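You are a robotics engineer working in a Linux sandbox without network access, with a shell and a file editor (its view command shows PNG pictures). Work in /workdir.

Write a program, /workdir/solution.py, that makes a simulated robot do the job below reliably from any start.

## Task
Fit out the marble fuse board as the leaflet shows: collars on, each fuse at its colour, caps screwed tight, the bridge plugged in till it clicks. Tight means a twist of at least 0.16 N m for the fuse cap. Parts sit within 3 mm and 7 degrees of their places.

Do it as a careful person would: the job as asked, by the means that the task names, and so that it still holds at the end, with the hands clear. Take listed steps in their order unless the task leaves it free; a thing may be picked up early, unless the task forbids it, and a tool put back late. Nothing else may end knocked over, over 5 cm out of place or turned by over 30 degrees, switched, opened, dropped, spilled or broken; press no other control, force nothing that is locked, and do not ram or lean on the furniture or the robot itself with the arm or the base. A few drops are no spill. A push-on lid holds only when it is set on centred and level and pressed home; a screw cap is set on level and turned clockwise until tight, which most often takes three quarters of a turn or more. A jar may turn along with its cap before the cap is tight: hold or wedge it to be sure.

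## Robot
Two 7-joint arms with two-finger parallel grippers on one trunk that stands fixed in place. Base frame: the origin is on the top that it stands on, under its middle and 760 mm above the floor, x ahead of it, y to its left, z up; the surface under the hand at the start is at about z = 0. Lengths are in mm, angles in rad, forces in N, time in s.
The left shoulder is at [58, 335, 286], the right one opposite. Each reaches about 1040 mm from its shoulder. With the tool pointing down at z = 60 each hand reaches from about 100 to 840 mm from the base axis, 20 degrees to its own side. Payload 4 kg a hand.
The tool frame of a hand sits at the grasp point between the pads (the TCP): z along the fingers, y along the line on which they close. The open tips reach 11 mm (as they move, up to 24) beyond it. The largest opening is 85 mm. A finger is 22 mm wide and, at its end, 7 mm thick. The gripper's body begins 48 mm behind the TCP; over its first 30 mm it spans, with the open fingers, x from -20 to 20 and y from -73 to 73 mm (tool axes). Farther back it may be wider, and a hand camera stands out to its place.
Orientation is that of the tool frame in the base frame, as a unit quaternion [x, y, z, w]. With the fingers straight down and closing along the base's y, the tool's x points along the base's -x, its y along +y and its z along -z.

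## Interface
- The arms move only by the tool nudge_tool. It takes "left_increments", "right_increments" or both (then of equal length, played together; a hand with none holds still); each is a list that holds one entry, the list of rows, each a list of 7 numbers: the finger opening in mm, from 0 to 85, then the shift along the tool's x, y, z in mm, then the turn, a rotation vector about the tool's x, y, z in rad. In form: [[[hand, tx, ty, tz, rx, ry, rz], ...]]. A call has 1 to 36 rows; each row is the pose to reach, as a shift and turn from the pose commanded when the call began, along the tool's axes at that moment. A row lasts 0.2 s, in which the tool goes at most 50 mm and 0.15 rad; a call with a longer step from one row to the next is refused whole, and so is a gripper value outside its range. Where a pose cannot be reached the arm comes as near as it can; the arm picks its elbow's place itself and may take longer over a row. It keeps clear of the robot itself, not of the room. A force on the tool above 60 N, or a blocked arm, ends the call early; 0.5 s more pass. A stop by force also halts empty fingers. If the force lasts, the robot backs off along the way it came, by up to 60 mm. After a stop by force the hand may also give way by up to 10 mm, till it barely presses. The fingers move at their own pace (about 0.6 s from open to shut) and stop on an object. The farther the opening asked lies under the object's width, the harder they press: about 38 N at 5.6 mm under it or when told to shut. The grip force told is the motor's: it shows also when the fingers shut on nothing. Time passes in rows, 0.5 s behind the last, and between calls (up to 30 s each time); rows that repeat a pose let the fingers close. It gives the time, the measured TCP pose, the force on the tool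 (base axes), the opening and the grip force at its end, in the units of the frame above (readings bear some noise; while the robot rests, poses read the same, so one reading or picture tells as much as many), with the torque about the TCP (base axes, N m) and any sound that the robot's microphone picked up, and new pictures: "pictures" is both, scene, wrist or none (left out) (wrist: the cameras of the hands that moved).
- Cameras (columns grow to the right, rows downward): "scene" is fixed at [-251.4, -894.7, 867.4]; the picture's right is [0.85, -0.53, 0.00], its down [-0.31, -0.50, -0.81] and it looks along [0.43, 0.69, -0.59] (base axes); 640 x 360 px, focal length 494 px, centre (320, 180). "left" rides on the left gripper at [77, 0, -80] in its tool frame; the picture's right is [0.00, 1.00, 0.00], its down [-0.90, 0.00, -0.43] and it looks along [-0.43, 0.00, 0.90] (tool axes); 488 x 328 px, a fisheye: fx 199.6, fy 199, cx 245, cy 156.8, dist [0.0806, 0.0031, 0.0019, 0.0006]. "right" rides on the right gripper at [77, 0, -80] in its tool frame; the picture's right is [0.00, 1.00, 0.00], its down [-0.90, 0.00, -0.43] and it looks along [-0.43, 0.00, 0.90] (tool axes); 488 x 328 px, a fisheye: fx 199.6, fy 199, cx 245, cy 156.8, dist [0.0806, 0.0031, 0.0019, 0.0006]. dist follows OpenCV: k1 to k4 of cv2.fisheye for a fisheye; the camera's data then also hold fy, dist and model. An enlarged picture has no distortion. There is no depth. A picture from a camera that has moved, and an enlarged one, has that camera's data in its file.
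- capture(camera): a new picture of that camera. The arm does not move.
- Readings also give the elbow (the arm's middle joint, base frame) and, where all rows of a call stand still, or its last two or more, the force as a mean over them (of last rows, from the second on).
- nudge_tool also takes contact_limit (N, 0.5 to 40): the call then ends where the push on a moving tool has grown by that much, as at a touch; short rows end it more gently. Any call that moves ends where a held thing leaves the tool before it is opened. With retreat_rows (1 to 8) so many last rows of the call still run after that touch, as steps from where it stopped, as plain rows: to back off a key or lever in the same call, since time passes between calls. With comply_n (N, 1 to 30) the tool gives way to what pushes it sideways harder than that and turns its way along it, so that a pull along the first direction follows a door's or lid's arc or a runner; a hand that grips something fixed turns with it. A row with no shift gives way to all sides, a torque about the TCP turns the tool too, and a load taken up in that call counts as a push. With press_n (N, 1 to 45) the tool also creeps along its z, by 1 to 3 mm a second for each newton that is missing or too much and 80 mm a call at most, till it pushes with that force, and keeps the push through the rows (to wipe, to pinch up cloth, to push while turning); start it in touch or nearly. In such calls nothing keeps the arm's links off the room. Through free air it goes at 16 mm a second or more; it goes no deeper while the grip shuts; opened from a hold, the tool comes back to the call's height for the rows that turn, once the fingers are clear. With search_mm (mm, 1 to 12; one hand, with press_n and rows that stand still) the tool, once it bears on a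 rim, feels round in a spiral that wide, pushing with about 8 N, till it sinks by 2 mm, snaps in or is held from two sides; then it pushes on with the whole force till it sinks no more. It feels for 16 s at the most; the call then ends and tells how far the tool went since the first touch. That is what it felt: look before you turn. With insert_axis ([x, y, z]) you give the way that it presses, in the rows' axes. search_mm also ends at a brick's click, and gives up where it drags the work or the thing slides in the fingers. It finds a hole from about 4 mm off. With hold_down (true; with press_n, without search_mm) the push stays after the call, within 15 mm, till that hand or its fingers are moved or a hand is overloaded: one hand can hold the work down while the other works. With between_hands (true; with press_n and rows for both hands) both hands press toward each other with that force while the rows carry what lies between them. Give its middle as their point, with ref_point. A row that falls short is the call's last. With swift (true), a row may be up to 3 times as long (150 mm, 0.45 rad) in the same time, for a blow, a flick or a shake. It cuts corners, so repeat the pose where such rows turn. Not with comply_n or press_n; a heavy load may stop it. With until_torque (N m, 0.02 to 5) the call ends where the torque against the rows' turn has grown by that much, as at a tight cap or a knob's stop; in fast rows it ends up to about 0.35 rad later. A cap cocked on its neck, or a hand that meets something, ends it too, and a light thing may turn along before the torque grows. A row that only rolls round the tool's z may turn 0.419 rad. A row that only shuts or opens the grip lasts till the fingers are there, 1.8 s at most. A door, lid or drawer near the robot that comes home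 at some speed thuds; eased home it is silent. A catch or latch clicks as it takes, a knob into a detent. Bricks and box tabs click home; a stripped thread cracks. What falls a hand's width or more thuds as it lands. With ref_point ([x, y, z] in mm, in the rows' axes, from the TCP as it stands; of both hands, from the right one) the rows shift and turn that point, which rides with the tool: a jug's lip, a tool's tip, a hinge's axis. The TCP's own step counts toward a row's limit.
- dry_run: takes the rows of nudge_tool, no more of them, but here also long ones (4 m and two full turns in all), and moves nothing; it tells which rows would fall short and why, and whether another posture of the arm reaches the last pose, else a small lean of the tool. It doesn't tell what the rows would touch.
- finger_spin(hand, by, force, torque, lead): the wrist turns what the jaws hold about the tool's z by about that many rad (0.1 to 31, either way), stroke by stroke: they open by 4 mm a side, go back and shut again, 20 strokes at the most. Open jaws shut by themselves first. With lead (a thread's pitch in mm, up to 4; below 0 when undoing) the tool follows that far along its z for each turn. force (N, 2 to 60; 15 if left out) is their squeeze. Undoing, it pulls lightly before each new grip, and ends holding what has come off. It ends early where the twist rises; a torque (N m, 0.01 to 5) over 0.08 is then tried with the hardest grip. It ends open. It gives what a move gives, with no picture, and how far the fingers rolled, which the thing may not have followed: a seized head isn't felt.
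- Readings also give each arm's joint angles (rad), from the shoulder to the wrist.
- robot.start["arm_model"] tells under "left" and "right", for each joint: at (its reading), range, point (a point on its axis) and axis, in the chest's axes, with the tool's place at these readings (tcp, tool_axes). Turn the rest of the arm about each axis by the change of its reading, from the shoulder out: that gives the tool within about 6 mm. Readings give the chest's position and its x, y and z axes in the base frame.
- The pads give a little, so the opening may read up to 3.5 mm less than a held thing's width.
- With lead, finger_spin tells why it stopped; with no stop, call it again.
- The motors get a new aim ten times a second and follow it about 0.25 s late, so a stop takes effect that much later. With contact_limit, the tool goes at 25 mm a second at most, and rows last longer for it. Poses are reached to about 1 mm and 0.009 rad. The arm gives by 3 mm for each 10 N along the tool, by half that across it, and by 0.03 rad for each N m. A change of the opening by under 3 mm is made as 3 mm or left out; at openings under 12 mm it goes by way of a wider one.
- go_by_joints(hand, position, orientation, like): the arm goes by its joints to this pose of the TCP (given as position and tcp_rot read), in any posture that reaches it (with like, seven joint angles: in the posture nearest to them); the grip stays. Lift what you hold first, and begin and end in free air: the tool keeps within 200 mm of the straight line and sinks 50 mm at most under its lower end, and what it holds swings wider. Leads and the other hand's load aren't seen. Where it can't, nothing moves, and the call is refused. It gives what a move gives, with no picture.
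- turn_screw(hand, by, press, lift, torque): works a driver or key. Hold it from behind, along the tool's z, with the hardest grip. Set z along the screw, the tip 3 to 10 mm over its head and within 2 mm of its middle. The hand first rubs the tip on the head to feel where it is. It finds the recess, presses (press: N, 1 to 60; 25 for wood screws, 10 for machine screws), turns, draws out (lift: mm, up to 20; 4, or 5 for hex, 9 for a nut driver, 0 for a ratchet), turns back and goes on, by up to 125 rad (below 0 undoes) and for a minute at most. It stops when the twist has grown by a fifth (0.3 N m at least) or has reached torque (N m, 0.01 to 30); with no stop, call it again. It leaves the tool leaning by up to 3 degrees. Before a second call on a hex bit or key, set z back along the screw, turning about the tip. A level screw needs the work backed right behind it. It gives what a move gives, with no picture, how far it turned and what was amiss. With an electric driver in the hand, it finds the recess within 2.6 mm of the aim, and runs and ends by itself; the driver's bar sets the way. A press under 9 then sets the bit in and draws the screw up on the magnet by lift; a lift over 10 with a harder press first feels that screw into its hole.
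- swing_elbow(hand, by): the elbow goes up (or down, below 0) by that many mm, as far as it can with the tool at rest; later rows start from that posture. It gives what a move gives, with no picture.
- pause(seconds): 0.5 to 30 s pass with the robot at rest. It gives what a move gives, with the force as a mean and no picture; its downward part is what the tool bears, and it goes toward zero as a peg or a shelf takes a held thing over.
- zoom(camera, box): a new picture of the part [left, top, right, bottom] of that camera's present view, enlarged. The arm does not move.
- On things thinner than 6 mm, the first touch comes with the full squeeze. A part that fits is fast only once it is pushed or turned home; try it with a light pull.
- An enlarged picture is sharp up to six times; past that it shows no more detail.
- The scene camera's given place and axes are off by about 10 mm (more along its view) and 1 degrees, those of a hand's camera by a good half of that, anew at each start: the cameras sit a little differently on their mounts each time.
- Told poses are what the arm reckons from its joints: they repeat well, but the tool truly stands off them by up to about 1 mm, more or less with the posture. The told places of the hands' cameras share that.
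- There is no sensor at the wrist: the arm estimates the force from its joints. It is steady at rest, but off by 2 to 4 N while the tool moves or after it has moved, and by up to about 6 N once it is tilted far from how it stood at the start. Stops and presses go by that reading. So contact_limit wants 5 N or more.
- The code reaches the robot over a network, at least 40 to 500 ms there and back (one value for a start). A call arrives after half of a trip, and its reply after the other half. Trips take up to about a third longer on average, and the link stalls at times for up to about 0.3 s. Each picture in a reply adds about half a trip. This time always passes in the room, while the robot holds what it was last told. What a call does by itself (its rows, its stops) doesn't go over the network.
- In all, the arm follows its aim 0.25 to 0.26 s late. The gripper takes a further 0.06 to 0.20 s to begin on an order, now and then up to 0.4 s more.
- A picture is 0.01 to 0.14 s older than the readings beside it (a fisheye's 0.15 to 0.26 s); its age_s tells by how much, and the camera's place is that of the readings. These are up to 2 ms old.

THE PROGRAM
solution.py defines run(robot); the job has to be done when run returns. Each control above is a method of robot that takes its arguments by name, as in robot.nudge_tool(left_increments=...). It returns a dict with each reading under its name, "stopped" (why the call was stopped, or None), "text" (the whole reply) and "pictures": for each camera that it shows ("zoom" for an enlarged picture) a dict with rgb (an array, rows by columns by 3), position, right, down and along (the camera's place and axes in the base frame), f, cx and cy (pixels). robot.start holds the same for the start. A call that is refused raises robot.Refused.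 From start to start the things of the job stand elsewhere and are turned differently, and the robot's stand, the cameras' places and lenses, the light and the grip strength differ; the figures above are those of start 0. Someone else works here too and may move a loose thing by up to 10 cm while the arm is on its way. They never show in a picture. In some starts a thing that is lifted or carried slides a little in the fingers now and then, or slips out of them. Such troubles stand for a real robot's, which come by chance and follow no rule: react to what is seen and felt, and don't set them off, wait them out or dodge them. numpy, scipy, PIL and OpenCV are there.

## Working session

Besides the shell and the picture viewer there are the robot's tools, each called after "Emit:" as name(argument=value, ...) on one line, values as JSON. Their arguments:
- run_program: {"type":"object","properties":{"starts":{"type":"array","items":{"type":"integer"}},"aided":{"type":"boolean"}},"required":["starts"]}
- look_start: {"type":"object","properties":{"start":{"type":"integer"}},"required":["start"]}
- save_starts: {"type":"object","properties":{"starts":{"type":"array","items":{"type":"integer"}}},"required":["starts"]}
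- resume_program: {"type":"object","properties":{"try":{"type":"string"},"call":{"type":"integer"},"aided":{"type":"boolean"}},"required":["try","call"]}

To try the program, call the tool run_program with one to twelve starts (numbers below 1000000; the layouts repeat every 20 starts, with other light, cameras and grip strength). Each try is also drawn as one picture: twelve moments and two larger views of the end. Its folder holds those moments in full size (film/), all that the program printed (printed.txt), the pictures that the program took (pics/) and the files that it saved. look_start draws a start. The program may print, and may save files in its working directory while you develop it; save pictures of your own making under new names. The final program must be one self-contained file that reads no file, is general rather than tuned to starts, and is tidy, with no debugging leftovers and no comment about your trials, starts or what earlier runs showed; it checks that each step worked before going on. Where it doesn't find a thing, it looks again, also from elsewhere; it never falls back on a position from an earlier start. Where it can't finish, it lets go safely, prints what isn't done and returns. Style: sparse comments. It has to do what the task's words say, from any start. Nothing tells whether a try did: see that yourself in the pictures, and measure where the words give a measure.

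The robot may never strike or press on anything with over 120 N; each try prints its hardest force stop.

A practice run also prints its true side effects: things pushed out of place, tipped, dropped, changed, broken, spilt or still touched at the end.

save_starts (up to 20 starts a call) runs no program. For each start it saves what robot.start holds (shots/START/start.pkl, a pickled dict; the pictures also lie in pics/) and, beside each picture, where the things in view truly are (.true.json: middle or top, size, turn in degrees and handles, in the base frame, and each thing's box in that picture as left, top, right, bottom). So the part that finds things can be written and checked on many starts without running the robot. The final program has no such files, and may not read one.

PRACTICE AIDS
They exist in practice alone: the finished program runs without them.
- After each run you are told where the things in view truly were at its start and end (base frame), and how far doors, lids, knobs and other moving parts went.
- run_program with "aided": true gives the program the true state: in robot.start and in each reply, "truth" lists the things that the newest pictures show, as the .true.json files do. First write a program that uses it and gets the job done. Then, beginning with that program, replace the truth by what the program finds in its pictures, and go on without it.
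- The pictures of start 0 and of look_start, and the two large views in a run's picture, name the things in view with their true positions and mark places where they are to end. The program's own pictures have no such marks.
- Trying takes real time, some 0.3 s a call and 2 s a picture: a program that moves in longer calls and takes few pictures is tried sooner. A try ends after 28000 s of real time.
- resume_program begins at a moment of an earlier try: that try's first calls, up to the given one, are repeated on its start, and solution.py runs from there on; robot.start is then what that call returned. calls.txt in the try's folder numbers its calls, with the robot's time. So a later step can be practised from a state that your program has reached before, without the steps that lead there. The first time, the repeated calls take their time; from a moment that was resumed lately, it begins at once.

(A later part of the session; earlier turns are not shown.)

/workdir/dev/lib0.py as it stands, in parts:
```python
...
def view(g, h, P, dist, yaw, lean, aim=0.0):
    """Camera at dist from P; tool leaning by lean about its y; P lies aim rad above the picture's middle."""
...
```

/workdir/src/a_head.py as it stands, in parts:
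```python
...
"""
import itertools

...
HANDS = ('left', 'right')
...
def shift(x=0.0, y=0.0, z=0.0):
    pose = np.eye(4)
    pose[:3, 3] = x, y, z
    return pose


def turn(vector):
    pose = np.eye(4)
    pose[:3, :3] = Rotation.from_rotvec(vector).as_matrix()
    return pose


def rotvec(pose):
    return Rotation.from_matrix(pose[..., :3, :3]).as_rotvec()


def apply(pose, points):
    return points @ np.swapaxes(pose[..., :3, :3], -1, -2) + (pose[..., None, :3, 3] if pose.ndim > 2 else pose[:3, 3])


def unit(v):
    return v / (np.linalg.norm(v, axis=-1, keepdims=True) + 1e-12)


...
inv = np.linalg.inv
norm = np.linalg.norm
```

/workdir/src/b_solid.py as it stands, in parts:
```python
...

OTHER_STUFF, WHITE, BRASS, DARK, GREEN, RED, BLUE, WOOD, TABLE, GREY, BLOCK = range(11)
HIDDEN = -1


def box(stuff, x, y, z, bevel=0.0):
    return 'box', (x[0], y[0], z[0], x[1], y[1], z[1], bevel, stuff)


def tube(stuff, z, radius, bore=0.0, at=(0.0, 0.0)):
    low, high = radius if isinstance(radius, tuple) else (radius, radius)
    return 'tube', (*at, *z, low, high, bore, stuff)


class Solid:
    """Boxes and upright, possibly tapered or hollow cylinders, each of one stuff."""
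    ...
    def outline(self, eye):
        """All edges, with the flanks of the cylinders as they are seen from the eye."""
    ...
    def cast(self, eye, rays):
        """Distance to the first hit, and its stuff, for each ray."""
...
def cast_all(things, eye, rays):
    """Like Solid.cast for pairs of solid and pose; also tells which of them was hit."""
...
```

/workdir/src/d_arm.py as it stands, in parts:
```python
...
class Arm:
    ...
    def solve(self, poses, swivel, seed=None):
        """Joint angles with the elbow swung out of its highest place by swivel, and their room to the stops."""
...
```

View /workdir/pics/m.png

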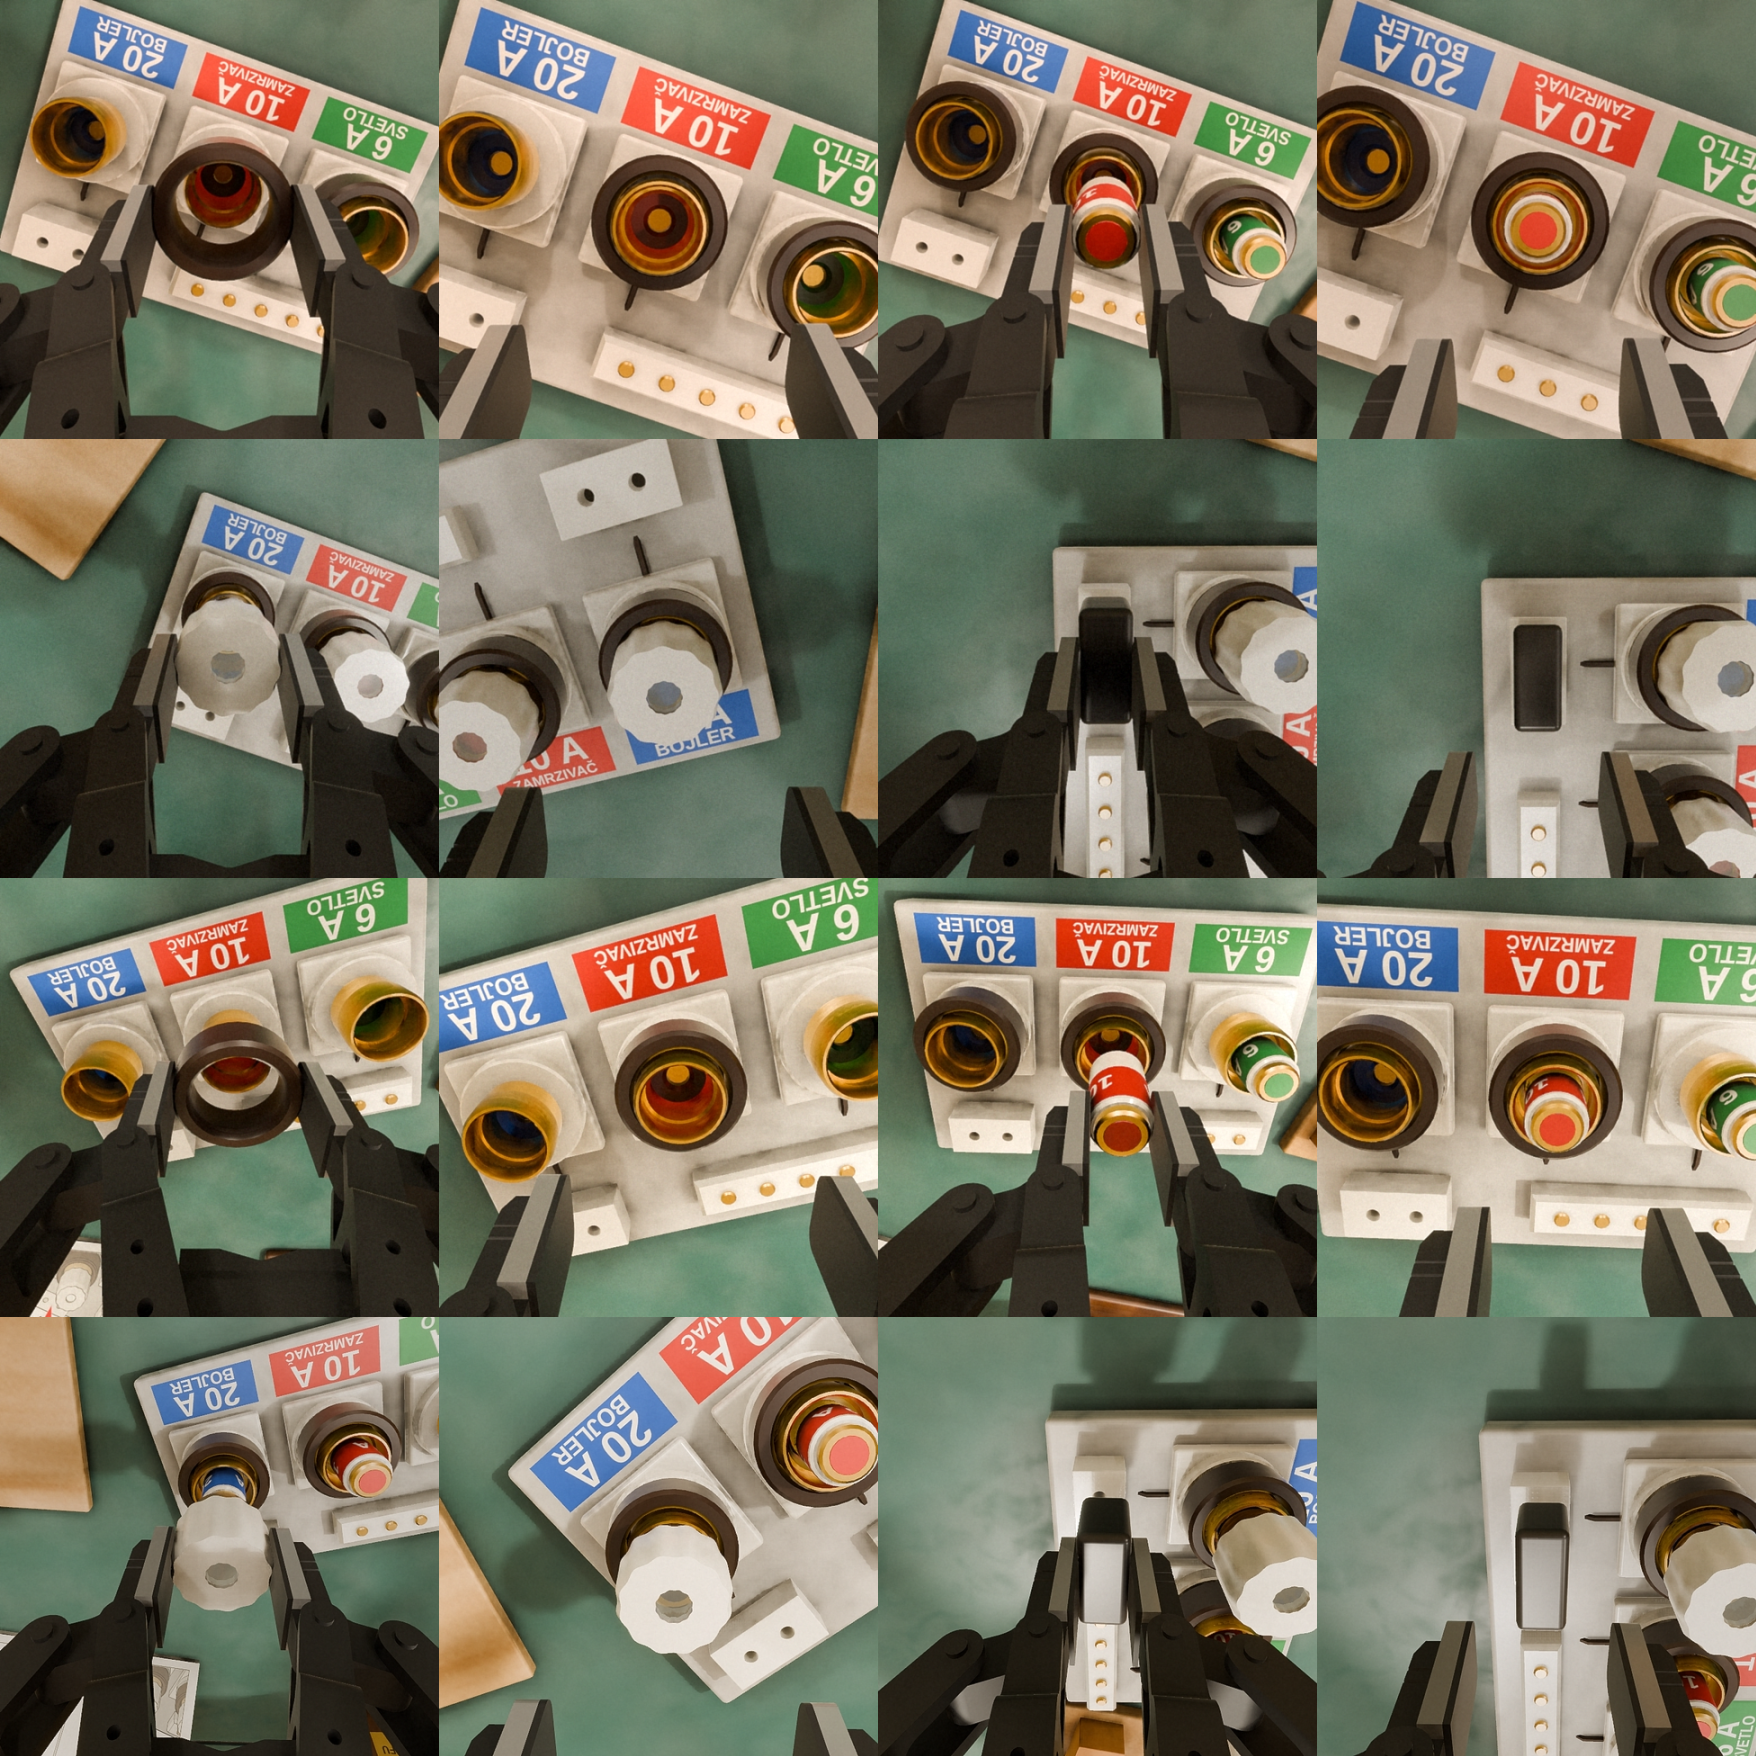

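```bash
cd /workdir && cat > src/c_see.py <<'EOF'


# ---------------------------------------------------------------- seeing

def colour_table():
    """For each colour, with the marble at 200, the chance of each stuff."""
    levels = np.log((np.arange(48) + 0.5) * 6 + 12)
    r, g, b = (c.ravel() for c in np.meshgrid(levels, levels, levels, indexing='ij'))
    tone = np.c_[(r + g + b) / 3, r - g, b - g] * 100
    odds = np.zeros((len(tone), STUFFS))
    odds[:, OTHER_STUFF] = 3e-7
    for stuff, weight, light, red, blue, *spread, red_slope, blue_slope, blue_by_red in COLOURS:
        off = tone - (light, red, blue)
        off[:, 2] -= blue_slope * off[:, 0] + blue_by_red * off[:, 1]
        off[:, 1] -= red_slope * off[:, 0]
        odds[:, stuff] += weight / np.prod(spread) * (1 + np.sum((off / spread) ** 2, 1) / 12) ** -7.5
    return (odds / odds.sum(1, keepdims=True)).astype(np.float32).reshape(48, 48, 48, STUFFS)


class Camera:
    """What is known of a hand's camera: its place on the tool and the colour that it gives to marble."""

    table = None

    def __init__(self, mount):
        self.told = self.mount = mount
        self.white = np.array([185.0, 172.0, 158.0])
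        if Camera.table is None:
            Camera.table = colour_table()

    def chances(self, colours):
        cell = np.clip(colours * (200 / 6 / self.white), 0, 47).astype(np.uint8)
        return self.table[cell[..., 0], cell[..., 1], cell[..., 2]]


class View:
    """An enlarged picture, with the hands that stood in it."""

    def __init__(self, picture, camera, tool, hands):
        self.rgb = cv2.GaussianBlur(picture['rgb'].astype(np.float32), (0, 0), 0.7)
        self.f, self.centre = picture['f'], np.array([picture['cx'], picture['cy']]) - 0.5
        self.size = np.array(self.rgb.shape[1::-1])
        self.camera, self.tool, self.hands = camera, tool, hands

    @property
    def pose(self):
        return self.tool @ self.camera.mount

    @property
    def eye(self):
        return self.pose[:3, 3]

    def project(self, points):
        local = apply(inv(self.pose), points)
        return local[..., :2] / np.maximum(local[..., 2:], 1e-3) * self.f + self.centre

    def rays(self, pixels):
        return unit(np.c_[(pixels - self.centre) / self.f, np.ones(len(pixels))]) @ self.pose[:3, :3].T

    def shows(self, pixels, margin=3):
        return np.all((pixels > margin) & (pixels < self.size - 1 - margin), -1)

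    def colours(self, pixels):
        flat = np.clip(pixels, -9, 9999).reshape(-1, 2).astype(np.float32)
        rows = np.resize(flat, (len(flat) // 1024 + 1, 1024, 2))
        found = cv2.remap(self.rgb, rows, None, cv2.INTER_LINEAR, borderMode=cv2.BORDER_REPLICATE)
        return found.reshape(-1, 3)[:len(flat)].reshape(*pixels.shape[:-1], 3)

    def chances(self, pixels):
        return self.camera.chances(self.colours(pixels))

    def surface(self, solid, pose, others, count=22):
        """Pixels on a grid at which the solid shows, their stuff, and which share of it they are."""
        pixels = self.project(apply(pose, solid.edges[:, :3]))
        low, high = np.clip([pixels.min(0), pixels.max(0)], -self.size, 2 * self.size)
        grid = np.stack(np.meshgrid(*np.linspace(low, high, count).T), -1).reshape(-1, 2)
        far, stuff, _ = cast_all([(solid, pose)], self.eye, self.rays(grid))
        grid, stuff, far = (a[np.isfinite(far)] for a in (grid, stuff, far))
        seen = self.shows(grid) & (cast_all([*others, *self.hands], self.eye, self.rays(grid))[0] > far - 3)
        return grid[seen], stuff[seen], seen.sum() / max(len(seen), 1)

    def likeness(self, solid, pose, others):
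        """How well the colours agree with the solid at that pose, from 0 to 1."""
        pixels, stuff, _ = self.surface(solid, pose, others)
        match = np.sum(self.chances(pixels) * LOOKS[stuff], 1)
        kinds = [(np.sqrt(np.sum(stuff == s)), match[stuff == s].mean()) for s in set(stuff) - {OTHER_STUFF}]
        return sum(n * m for n, m in kinds) / (sum(n for n, _ in kinds) + 0.5)


class Edges:
    """The edges of a solid that a view should show, each with the steps in colour found across it."""

    def __init__(self, view, solid, pose, others, reach):
        self.view = view
        eye = apply(inv(pose), view.eye)
        rows = solid.outline(eye)
        rows = rows[view.shows(view.project(apply(pose, rows[:, :3])))]
        sight = rows[:, :3] - eye
        depth = norm(sight, axis=1)
        across = unit(np.cross(rows[:, 3:6], sight))
        (far_a, a), (far_b, b) = (solid.cast(eye, unit(sight + s * across)) for s in (-0.12, 0.12))
        gap_a, gap_b = np.minimum(far_a - depth, 99), np.minimum(far_b - depth, 99)
        step = np.abs(gap_a - gap_b) > 2.5
        keep = (np.abs(np.minimum(gap_a, gap_b)) < 0.9) & (step | (a != b) & (rows[:, 9] == 0))
        keep &= (a != OTHER_STUFF) | (b != OTHER_STUFF)
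        keep &= norm(np.cross(rows[:, 3:6], unit(sight)), axis=1) > 0.3
        for side in (-1.5, 1.5):
            rays = unit(sight[keep] + side * across[keep]) @ pose[:3, :3].T
            keep[keep] = cast_all([*others, *view.hands], view.eye, rays)[0] > depth[keep] - 4
        outward = across * np.where(gap_a < gap_b, 1, -1)[:, None]
        self.points = (rows[:, :3] + rows[:, 6:9] + rows[:, 9:] * outward)[keep]
        self.count = len(self.points)
        if not self.count:
            return
        world = apply(pose, self.points)
        self.start = view.project(world)
        along = unit(view.project(world + 0.1 * rows[keep, 3:6] @ pose[:3, :3].T) - self.start)
        normal = along[:, ::-1] * (1, -1)
        side = np.sum((view.project(world + 0.1 * across[keep] @ pose[:3, :3].T) - self.start) * normal, 1)
        self.normal = normal * np.sign(side)[:, None]
        self.scale = view.f / np.median(depth[keep])
        self.search(along, a[keep], b[keep], reach)

    def search(self, along, a, b, reach):
        pace = max(0.8, reach * self.scale / 14, self.scale / 5)
        width = int(np.clip(1.0 * self.scale / pace, 2, 5))
        half = int(reach * self.scale / pace) + width + 3
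        offsets = np.arange(-half, half + 1) * pace
        line = self.start[:, None] + offsets[:, None] * self.normal[:, None]
        colours = np.mean([self.view.colours(line + s * pace * along[:, None]) for s in (-1.5, 0, 1.5)], 0)
        slope = norm(np.gradient(colours, axis=1), axis=2)
        strength = slope / (slope + 3 + 0.03 * colours.mean(2))
        chances = self.view.camera.chances(colours)
        is_a, is_b = (np.sum(chances * LOOKS[s][:, None], 2) for s in (a, b))
        lead = is_a - is_b
        change = np.r_[-np.ones(width), 0, np.ones(width)] / -width
        change = ndimage.correlate1d(lead, change, axis=1, mode='nearest')
        change /= np.where((a == OTHER_STUFF) | (b == OTHER_STUFF), 0.8, 1.4)[:, None]
        before, after = np.roll(slope, 1, 1), np.roll(slope, -1, 1)
        peak = (slope >= before) & (slope > after) & self.view.shows(line, 1)
        peak[:, [0, -1]] = False
        self.offsets = offsets + pace * np.clip((after - before) / (4 * slope - 2 * after - 2 * before + 1e-6), -1, 1)
        self.quality = peak * strength ** 2 * np.clip(0.2 + change, 0, 1)

    def match(self, pose, blur):
        """For each edge, how far off the matching step lies, in pixels, and the weight of that match."""
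        now = np.sum((self.view.project(apply(pose, self.points)) - self.start) * self.normal, 1)
        off = self.offsets - now[:, None]
        share = self.quality * np.exp(-0.5 * (off / (blur * self.scale + 0.4)) ** 2)
        total = share.sum(1)
        return np.sum(share * off, 1) / (total + 1e-9), total / (total + 0.12)

    def slopes(self, pose, frame):
        """Change of each edge's offset with a shift and turn of the solid in that frame."""
        world = apply(pose, self.points)
        local = apply(inv(self.view.pose), world)
        push = np.c_[self.normal, -np.sum(self.normal * local[:, :2], 1) / local[:, 2]] * self.view.f / local[:, 2:]
        push = push @ self.view.pose[:3, :3].T @ frame[:3, :3]
        return np.c_[push, np.cross(apply(inv(frame), world), push)]


def nudged(frame, step):
    return frame @ shift(*step[:3]) @ turn(step[3:]) @ inv(frame)


def fit(solid, pose, views, others, doubt, axes=None, reach=5.0, mount_doubt=None):
    """The pose, near the one given, at which the solid's edges lie on those in the views, and their support.

    doubt is how far off the given pose may be: along and about the axes, or else those of the base.
    With mount_doubt the place of the camera on the tool is fitted too.
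    """
    frame = shift(*apply(pose, solid.middle))
    if axes is not None:
        frame[:3, :3] = axes[:3, :3]
    prior = 1 / np.r_[doubt, [] if mount_doubt is None else mount_doubt] ** 2
    camera, given, state = views[0].camera, pose, np.zeros(len(prior))
    mount, support = camera.mount, 0.0
    for span in [r for r in (reach, reach / 2, reach / 4) if r > 1.6] + [1.5]:
        sets = [e for e in (Edges(view, solid, pose, others, span) for view in views) if e.count > 5]
        if not sets:
            return pose, 0.0
        for blur in span * np.array([0.6, 0.45, 0.35, 0.25, 0.2, 0.2]):
            matrix, pull, weights = np.diag(prior), -prior * state, []
            for edges in sets:
                off, weight = edges.match(pose, blur)
                slopes = edges.slopes(pose, shift(*state[:3] @ frame[:3, :3].T) @ frame)
                if mount_doubt is not None:
                    slopes = np.c_[slopes, -edges.slopes(pose, edges.view.pose)]
                weights.append(weight)
                weight = weight * min(1, 60 / edges.count) / ((0.1 + 0.5 * blur) * edges.scale + 0.3) ** 2
                matrix, pull = matrix + slopes.T * weight @ slopes, pull + slopes.T * weight @ off
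            state = state + np.linalg.solve(matrix, pull)
            pose = nudged(frame, state[:6]) @ given
            if mount_doubt is not None:
                camera.mount = mount @ nudged(np.eye(4), state[6:])
            support = np.concatenate(weights).mean()
    return pose, support
EOF
python3 - <<'EOF'
s=open('/workdir/src/b_solid.py').read()
s=s.replace("""OTHER_STUFF, WHITE, BRASS, DARK, GREEN, RED, BLUE, WOOD, TABLE, GREY, BLOCK = range(11)
HIDDEN = -1
""","""STUFFS = 11
OTHER_STUFF, WHITE, BRASS, DARK, GREEN, RED, BLUE, WOOD, TABLE, GREY, BLOCK = range(STUFFS)
""")
open('/workdir/src/b_solid.py','w').write(s)
EOF
cat > src/b_things.py <<'EOF'


SOCKETS = {'green': (-68.0, -14.0), 'red': (0.0, -14.0), 'blue': (68.0, -14.0)}
PAINT = {'green': GREEN, 'red': RED, 'blue': BLUE}
PLUG = (67.0, 50.0)


def board_model():
    pieces = [box(WHITE, (-107, 107), (-75, 75), (0, 20), bevel=3),
              box(WHITE, (-93, 7), (39, 61), (20, 36)),
              box(WHITE, (PLUG[0] - 23.5, PLUG[0] + 23.5), (PLUG[1] - 12, PLUG[1] + 12), (20, 38))]
    pieces += [tube(BRASS, (36, 37.5), 3.5, at=(-80 + 18.3 * k, 50)) for k in range(5)]
    pieces += [tube(DARK, (38, 38.1), 3, at=(PLUG[0] + x, PLUG[1])) for x in (-9.5, 9.5)]
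    for colour, (x, y) in SOCKETS.items():
        pieces += [box(PAINT[colour], (x - 30, x + 30), (-71, -47), (20, 20.2)),
                   box(WHITE, (x - 28, x + 28), (y - 28, y + 28), (20, 26)),
                   tube(WHITE, (26, 36), 26, at=(x, y)),
                   tube(BRASS, (36, 60), 17.7, bore=16.3, at=(x, y)),
                   tube(OTHER_STUFF, (36, 55), 16.2, at=(x, y))]
    return Solid(*pieces, pitch=3.0)


def fuse_model(paint):
    return Solid(tube(BRASS, (0, 6), 4), tube(WHITE, (6, 12), (6, 11)), tube(WHITE, (12, 27), 11),
                 tube(paint, (27, 45), 11), tube(WHITE, (45, 47), 11), tube(BRASS, (47, 50), 8.5),
                 tube(paint, (50, 50.1), 6), pitch=1.5)


BOARD = board_model()
PLATE = box(WOOD, (-75, 75), (-115, 115), (0, 10))
PLATES = (Solid(PLATE, box(BLOCK, (25, 55), (-110, 110), (10, 32)), pitch=4.0),
          Solid(PLATE, box(BLOCK, (28, 52), (-100, -50), (10, 26)), pitch=3.0))
MODELS = {
    'collar': Solid(tube(DARK, (0, 18), 25, bore=19)),
    'cap': Solid(tube(BRASS, (0, 12), 15.5, bore=13), tube(WHITE, (12, 32), 18.6, bore=12),
                 tube(WHITE, (32, 36), (18.6, 17.5), bore=6), tube(GREY, (32.5, 33), 6)),
    'bridge': Solid(box(DARK, (-20, 20), (-9, 9), (14, 42), bevel=2.5),
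                    *[tube(BRASS, (1, 14), 2.5, at=(x, 0)) for x in (-9.5, 9.5)], pitch=1.5),
    **{colour + ' fuse': fuse_model(paint) for colour, paint in PAINT.items()},
}


def tip_reach(opening):
    """How far the finger tips stand out beyond the TCP; the fingers swing on links."""
    return np.sqrt(57.15 ** 2 - (opening / 2 - 4.9) ** 2) - 32.04


@functools.lru_cache(maxsize=None)
def hand_model(opening):
    half, tip = opening / 2, tip_reach(opening)
    pieces = [box(DARK, (-20, 20), (-40, 40), (-85, -48)), box(DARK, (-48, 42), (-42, 42), (-140, -72)),
              box(DARK, (-45, 85), (-45, 45), (-170, -135))]
    for side in (-1, 1):
        for x, y, z in ((11, (half, half + 7.5), (tip - 37.5, tip)),
                        (10, (half + 7.5, half + 12), (tip - 37.5, tip - 16)),
                        (15, (half + 1, half + 24), (tip - 50, tip - 33)),
                        (20, (min(half, 20), min(half + 42, 73)), (-85, tip - 48))):
            pieces.append(box(DARK, (-x, x), sorted(side * v for v in y), z))
    return Solid(*pieces, pitch=7.0)
EOF
sed -i 's/^import itertools/import functools\nimport itertools/' src/a_head.py
cat > src/b_colours.py <<'EOF'


COLOURS = [
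    (WHITE, 1, 520, 0, 0, 30, 4, 5, 0, 0, 0),
    (BRASS, 1, 450, 35, -90, 40, 12, 35, 0, 0, 0),
    (DARK, 1, 370, 5, 0, 35, 10, 10, 0, 0, 0),
    (GREEN, 1, 460, -70, -50, 25, 20, 15, 0, 0, 0),
    (RED, 1, 470, 100, -10, 25, 25, 15, 0, 0, 0),
    (BLUE, 1, 480, -50, 50, 25, 20, 15, 0, 0, 0),
    (WOOD, 1, 490, 25, -45, 25, 7, 14, 0, 0, 0),
    (TABLE, 1, 470, -30, -5, 25, 12, 7, 0, 0, 0),
]
LOOKS = np.eye(STUFFS, dtype=np.float32)
LOOKS[OTHER_STUFF] = 0
EOF
cat > dev/load.py <<'EOF'
import pickle,glob,sys,time,os,json
def load_src(*names):
    for n in names: exec(compile(open(f'/workdir/src/{n}.py').read(),n,'exec'),globals())
load_src('a_head','b_solid','b_things','b_colours','c_see')
np.set_printoptions(suppress=True,precision=2,linewidth=170)
def shots(run):
    return [pickle.load(open(f,'rb')) for f in sorted(glob.glob(run+'/shot*.pkl'))]
RUNS=sorted(glob.glob('/workdir/runs/00[67]_*'))
RUNS2=['/workdir/runs/009_start35','/workdir/runs/009_start75']
def mont(ims,cols,out='/workdir/pics/m.png',sc=1):
    ims=[cv2.resize(i,None,fx=sc,fy=sc,interpolation=cv2.INTER_AREA if sc<1 else cv2.INTER_CUBIC) for i in ims]
    H=max(i.shape[0] for i in ims); W=max(i.shape[1] for i in ims)
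    M=np.zeros(((len(ims)+cols-1)//cols*H,cols*W,3),np.uint8)
    for k,i in enumerate(ims): M[k//cols*H:k//cols*H+i.shape[0],k%cols*W:k%cols*W+i.shape[1]]=i
    cv2.imwrite(out,M[...,::-1])
def views_of(run,cal=True):
    S=shots(run); cams={}
    C=pickle.load(open('/workdir/dev/cal.pkl','rb')) if cal and os.path.exists('/workdir/dev/cal.pkl') else {}
    for s in S:
        h=s['hand']
        if h not in cams:
            cams[h]=Camera(s['mount'])
            if (run,h) in C: cams[h].mount,cams[h].white,_=C[run,h]
        s['view']=View(s['pic'],cams[h],s['tool'],[(hand_model(round(s['width'])),s['tool']),(hand_model(85),s['other'])])
        s['board']=C[run,h][2] if (run,h) in C else None
    return S,cams
def true_board(S):
    t=[t for s in S for t in s['truth'] if t['name']=='marble fuse board'][0]
    return shift(*t['centre'][:2],0)@turn(Z*np.radians(t['yaw']))
def draw(v,things,others=(),sc=2,crop=None):
    im=cv2.resize(np.clip(v.rgb*200/v.camera.white,0,255).astype(np.uint8),None,fx=sc,fy=sc,interpolation=cv2.INTER_CUBIC)
    allp=[]
    for solid,pose in things:
        e=Edges(v,solid,pose,[o for o in others if o[1] is not pose],1.5)
        if not e.count: continue
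        off,w=e.match(pose,0.3); allp.append(e.start)
        for p,o,n,ww in zip(e.start,off,e.normal,w):
            cv2.circle(im,tuple(((p+.5)*sc*16-8).astype(int)),16,(0,255,255) if ww>0.4 else (255,0,255),-1,cv2.LINE_AA,4)
    if crop and allp:
        p=(np.concatenate(allp)+.5)*sc; c=(p.min(0)+p.max(0))/2; r=(p.max(0)-p.min(0)).max()*0.62+4
        im=cv2.resize(cv2.getRectSubPix(im,(int(2*r),int(2*r)),tuple(map(float,c))),(crop,crop),interpolation=cv2.INTER_AREA)
    return im
EOF
cat > dev/t_board.py <<'EOF'
exec(open('/workdir/dev/load.py').read())
ims=[];C={}
for run in RUNS:
    S,cams=views_of(run,False); B0=true_board(S)
    for h in HANDS:
        V=[s['view'] for s in S if s['tag']=='board' and s['hand']==h]; cam=cams[h]
        px,st,_=V[0].surface(BOARD,B0,[],40); cam.white=np.median(V[0].colours(px[st==WHITE]),0)
        t=time.time()
        B,sup=fit(BOARD,B0,V,[],[5,5,.3,.002,.002,.05],reach=16,mount_doubt=[6,6,6,.012,.012,.012])
        dt=time.time()-t
        cam.white=np.median(np.concatenate([v.colours(p[s==WHITE]) for v in V for p,s,_ in [v.surface(BOARD,B,[],40)]]),0)
        D=inv(cam.told)@cam.mount; E=inv(B0)@B
        print(run[-7:],h[0],'sup %.2f'%sup,'mount',D[:3,3].round(1),np.degrees(rotvec(D)),'board',E[:3,3].round(1),np.degrees(rotvec(E))[2].round(1),'white',cam.white.round(),'%.2f'%dt)
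        C[run,h]=(cam.mount,cam.white,B)
        if len(ims)<2: ims.append(draw(V[1],[(BOARD,B)]))
pickle.dump(C,open('/workdir/dev/cal.pkl','wb'))
mont(ims,2)
EOF
python3 dev/t_board.py
```

```text
start22 l sup 0.56 mount [-4.9  6.9 -1.9] [ 0.24  0.2  -0.21] board [-0.   0.6 -0. ] 0.1 white [178. 170. 153.] 0.20
start22 r sup 0.51 mount [ 3.4 -5.5 -2.2] [-0.54 -0.07  0.39] board [-0.2 -0.7 -0. ] -0.8 white [189. 178. 157.] 0.18
start26 l sup 0.50 mount [ 0.  -5.9  1.5] [-0.59  0.48  0.04] board [0.4 0.6 0. ] 1.2 white [176. 163. 147.] 0.18
start26 r sup 0.51 mount [-7.8 -0.9 -0.5] [-0.22  0.46  0.08] board [ 0.6 -0.6  0. ] -0.0 white [174. 157. 138.] 0.18
start32 l sup 0.50 mount [ 6.3  1.4 -7.9] [ 0.28 -0.18  0.32] board [ 0.2  0.9 -0. ] 0.6 white [188. 172. 148.] 0.18
start32 r sup 0.47 mount [  7.2  -2.8 -13.1] [-0.24 -0.53 -0.35] board [ 0.3  1.4 -0. ] 0.5 white [169. 157. 133.] 0.18
start38 l sup 0.49 mount [ 1.3  0.8 -9.4] [0.5  0.24 0.17] board [-0.5 -0.1 -0. ] 0.0 white [145. 144. 143.] 0.19
start38 r sup 0.47 mount [ 5.7 -0.4  9.5] [ 0.61  0.44 -0.09] board [-0.1  1.2  0. ] -0.3 white [169. 160. 148.] 0.19
start23 l sup 0.52 mount [ 2.9  2.6 -7. ] [-0.18 -0.12 -0.18] board [-0.4  0.1 -0. ] 0.1 white [202. 189. 176.] 0.18
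start23 r sup 0.56 mount [-1.3  2.  -7.7] [-0.85 -0.22  0.34] board [-0.3  0.6 -0. ] -0.7 white [195. 184. 167.] 0.18
start24 l sup 0.54 mount [-4.6  5.7 -1. ] [ 0.93 -0.17 -0.2 ] board [-0.4  0.4 -0. ] 1.0 white [157. 146. 128.] 0.19
start24 r sup 0.52 mount [ 0.8  2.9 -8.9] [ 0.13 -0.31  0.43] board [-0. -0. -0.] 0.4 white [161. 151. 135.] 0.19
start25 l sup 0.52 mount [ -2.1   3.5 -12. ] [-0.01 -0.35  0.13] board [-1.6 -1.3 -0. ] 0.2 white [163. 153. 138.] 0.19
start25 r sup 0.49 mount [ 0.4 -2.8 -2.9] [-0.29 -0.47 -0.02] board [-1.5  0.2 -0. ] 0.5 white [172. 166. 152.] 0.19
start28 l sup 0.50 mount [-1.9  1.1 -9.9] [-0.13  0.22 -0.22] board [-1.4  0.  -0. ] 0.1 white [177. 166. 153.] 0.19
start28 r sup 0.53 mount [ 0.9 -5.2 10.5] [-0.22  0.41  0.38] board [1.  0.3 0. ] -0.6 white [165. 148. 132.] 0.19
start29 l sup 0.51 mount [ 5.1 -2.5  2.3] [-0.29  0.07  0.01] board [-0.2  0.4  0. ] -0.5 white [192. 182. 168.] 0.19
start29 r sup 0.48 mount [-1.7 -6.   4.7] [-0.42 -0.24  0.17] board [0.3 0.8 0. ] -0.8 white [198. 187. 172.] 0.19
start30 l sup 0.53 mount [ 3.5  4.3 -9.3] [ 0.57 -0.17  0.  ] board [-0.8  1.1 -0. ] 0.8 white [150. 138. 122.] 0.19
start30 r sup 0.51 mount [-1.7  6.4 -5.8] [ 0.02  0.04 -0.12] board [-0.2  2.2 -0. ] 0.4 white [153. 141. 127.] 0.19
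start33 l sup 0.50 mount [ -2.3   2.6 -17.6] [ 0.59 -0.16  0.24] board [-0.4  1.  -0. ] -0.8 white [182. 149. 124.] 0.18
start33 r sup 0.56 mount [ 5.2 -2.9  2.7] [-0.21 -0.11 -0.18] board [-0.7  0.5  0. ] -0.3 white [142. 128. 109.] 0.19
start39 l sup 0.54 mount [-8.2 -3.   3.3] [1.07 0.64 0.15] board [ 0.6 -0.3  0. ] 0.3 white [183. 167. 148.] 0.18
start39 r sup 0.54 mount [-6.  -0.1 -7. ] [-0.24 -0.26 -0.14] board [ 0.3  1.  -0. ] 0.7 white [157. 142. 127.] 0.19
```

View /workdir/pics/m.png

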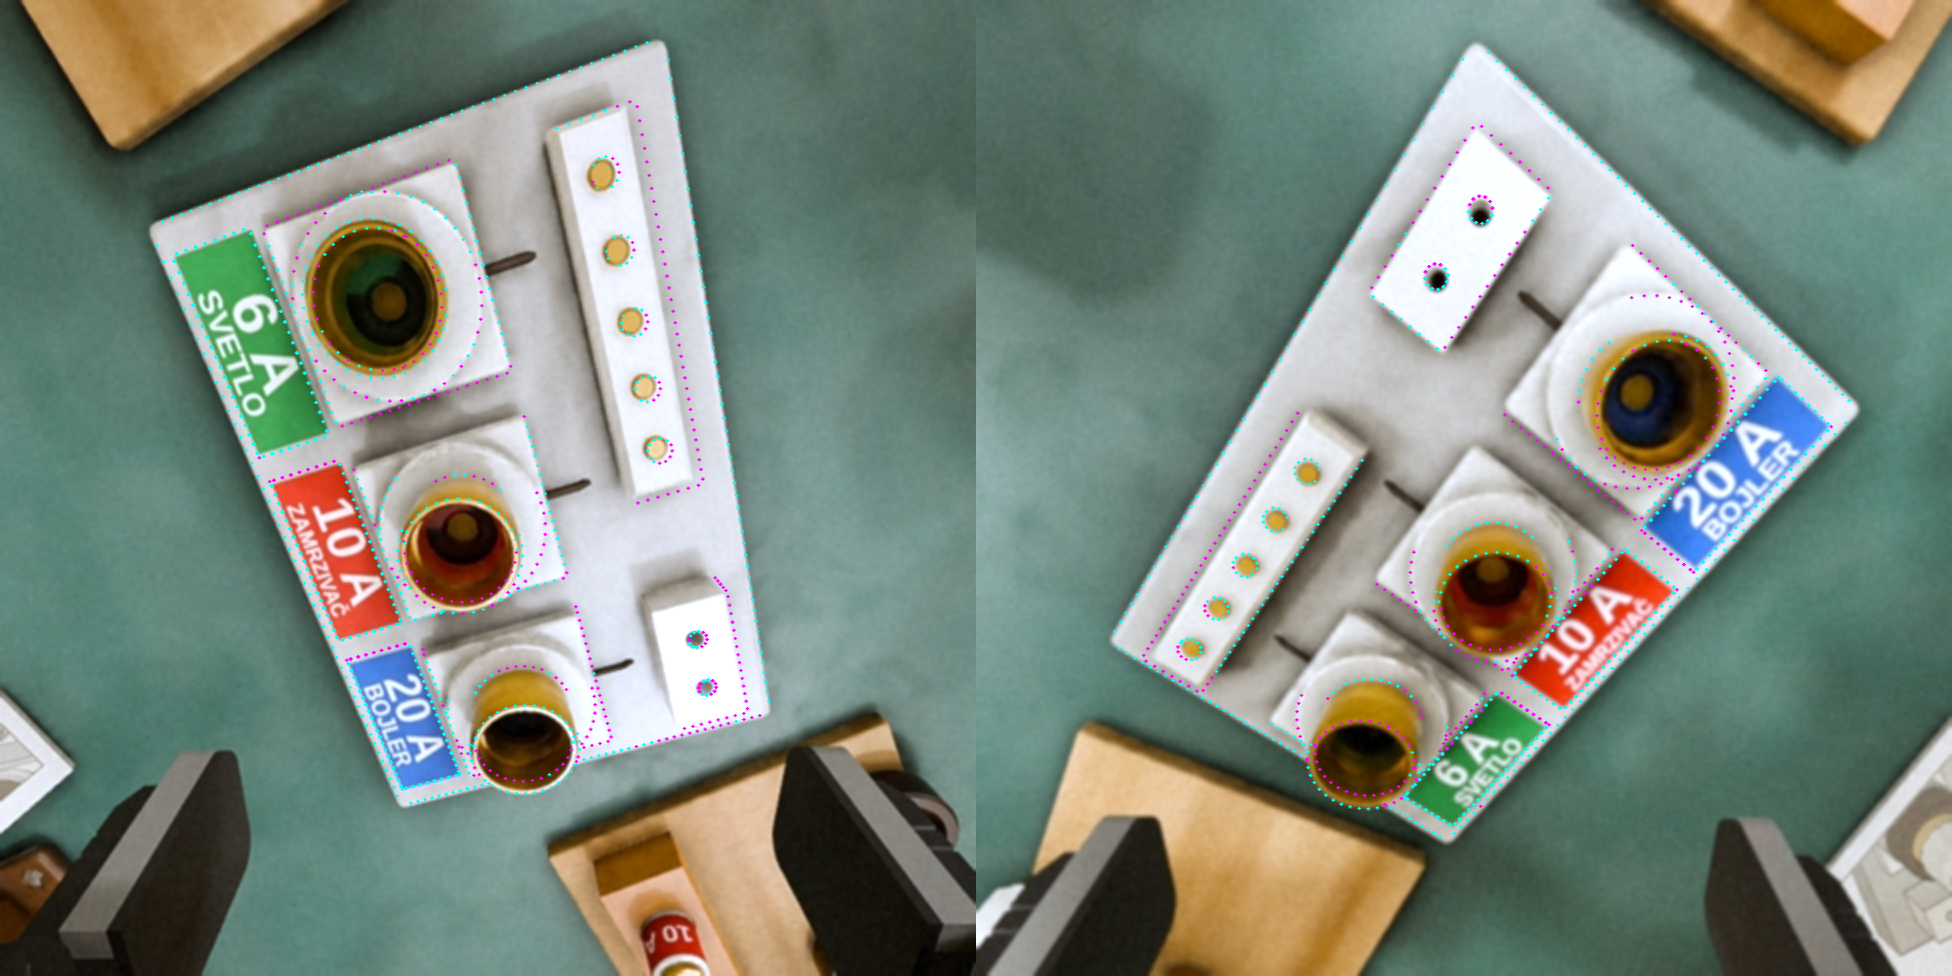

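```bash
cd /workdir && cat > dev/dims.py <<'EOF'
def refine(make,P,cases,iters=4,free=None,blur=(1.0,0.6,0.4,0.3,0.3,0.3),sig=1.5):
    # cases: dict(views, pose, others, doubt, axes)
    P=dict(P); names=free or list(P)
    for it in range(iters):
        S=make(**P); SP=[make(**{**P,n:P[n]+1e-4}) for n in names]
        H=np.eye(len(names))/sig**2; g=np.zeros(len(names)); sups=[]
        for c in cases:
            c['pose'],sup=fit(S,c.get('anchor',c['pose']),c['views'],c['others'],c['doubt'],c.get('axes'),reach=c.get('reach',2)); sups.append(sup)
            A=np.diag(1/np.array(c['doubt'],float)**2); Bm=np.zeros((6,len(names))); ga=np.zeros(6)
            frame=shift(*apply(c['pose'],S.middle))
            if c.get('axes') is not None: frame[:3,:3]=c['axes'][:3,:3]
            for v in c['views']:
                e=Edges(v,S,c['pose'],c['others'],2.5)
                if e.count<6: continue
                off,w=e.match(c['pose'],blur[it]); w=w*min(1,60/e.count)/(0.25*e.scale+.3)**2
                J=e.slopes(c['pose'],frame); K=np.zeros((e.count,len(names)))
                sv=Edges.search; Edges.search=lambda *a:None
                for k,s in enumerate(SP):
                    e2=Edges(v,s,c['pose'],c['others'],2.5)
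                    if e2.count==e.count:
                        d=np.sum((e2.start-e.start)*e.normal,1)/1e-4; K[:,k]=np.where(np.abs(d)<20*e.scale,d,0)
                Edges.search=sv
                A+=J.T*w@J; Bm+=J.T*w@K; ga+=J.T*w@off; H+=K.T*w@K; g+=K.T*w@off
            H-=Bm.T@inv(A)@Bm
            if 'anchor' not in c: g-=Bm.T@inv(A)@ga
        d=np.linalg.solve(H,g)
        for n,x in zip(names,d): P[n]+=x
        print(it,'sup %.3f'%np.mean(sups),'step %.2f'%np.abs(d).max())
    sd=np.sqrt(np.diag(inv(H)))
    print(', '.join('%s=%.2f(%.2f)'%(n,P[n],s) for n,s in zip(names,sd)))
    return P
EOF
cat > dev/t_dims.py <<'EOF'
exec(open('/workdir/dev/load.py').read()); exec(open('/workdir/dev/dims.py').read())
def make(bev=2.5,sx=68,sy=-14,lx=68,lw=29.5,l0=-71,l1=-47,q=27.5,qz=26,R=26,Rz=36,r=17.7,rb=16.3,top=60,t0=-92,t1=6,ty0=39,ty1=59,tz=34,s0=-79,sp=18,ssy=49,sz=36,sr=3.3,px=67,py=49,pw=23,ph=12,pz=38,hx=9.5,hr=2.8,hpx=67,hpy=49):
    pieces = [box(WHITE, (-107, 107), (-75, 75), (0, 20), bevel=bev), box(WHITE, (t0,t1), (ty0,ty1), (20, tz)), box(WHITE, (px-pw,px+pw), (py-ph,py+ph), (20, pz))]
    pieces += [tube(BRASS, (tz, sz), sr, at=(s0 + sp * k, ssy)) for k in range(5)]
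    pieces += [tube(DARK, (pz, pz+.1), hr, at=(hpx + x, hpy)) for x in (-hx, hx)]
    for k,c in zip((-1,0,1),(GREEN,RED,BLUE)):
        x,y=k*sx,sy
        pieces += [box(c, (k*lx - lw, k*lx + lw), (l0,l1), (20, 20.2)), box(WHITE, (x - q, x + q), (y - q, y + q), (20, qz)), tube(WHITE, (qz, Rz), R, at=(x, y)),
                   tube(BRASS, (Rz, top), r, bore=rb, at=(x, y)), tube(OTHER_STUFF, (Rz, top-5), rb-.1, at=(x, y))]
    return Solid(*pieces, pitch=3.0)
import inspect
P={k:v.default for k,v in inspect.signature(make).parameters.items()}
cases=[]
for run in RUNS[::2]:
    S,cams=views_of(run)
    cases+=[dict(views=[s['view']],pose=s['board'],others=[],doubt=[5,5,5,.05,.05,.05]) for s in S if s['tag']=='board']
P=refine(make,P,cases,5)
B=make(**P)
mont([draw(c['views'][0],[(B,c['pose'])],crop=900) for c in cases[1:3]],2)
EOF
time python3 dev/t_dims.py
```

```text
0 sup 0.577 step 2.63
1 sup 0.623 step 2.13
2 sup 0.630 step 0.79
3 sup 0.632 step 0.62
4 sup 0.631 step 0.40
bev=2.94(0.39), sx=67.86(0.11), sy=-14.07(0.09), lx=68.00(0.10), lw=28.81(0.06), l0=-69.95(0.11), l1=-46.05(0.09), q=27.69(0.09), qz=25.15(0.49), R=25.90(0.09), Rz=36.61(0.40), r=17.27(0.06), rb=15.60(0.07), top=57.93(0.33), t0=-93.06(0.28), t1=5.81(0.26), ty0=38.91(0.17), ty1=58.58(0.15), tz=33.02(0.48), s0=-80.17(0.19), sp=18.05(0.06), ssy=49.11(0.13), sz=35.42(0.57), sr=3.40(0.08), px=66.03(0.26), py=48.93(0.15), pw=22.80(0.25), ph=11.97(0.12), pz=37.75(0.44), hx=9.47(0.09), hr=2.71(0.06), hpx=65.95(0.16), hpy=48.95(0.14)
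real	0m52.246s
user	1m4.519s
sys	0m0.207s
```

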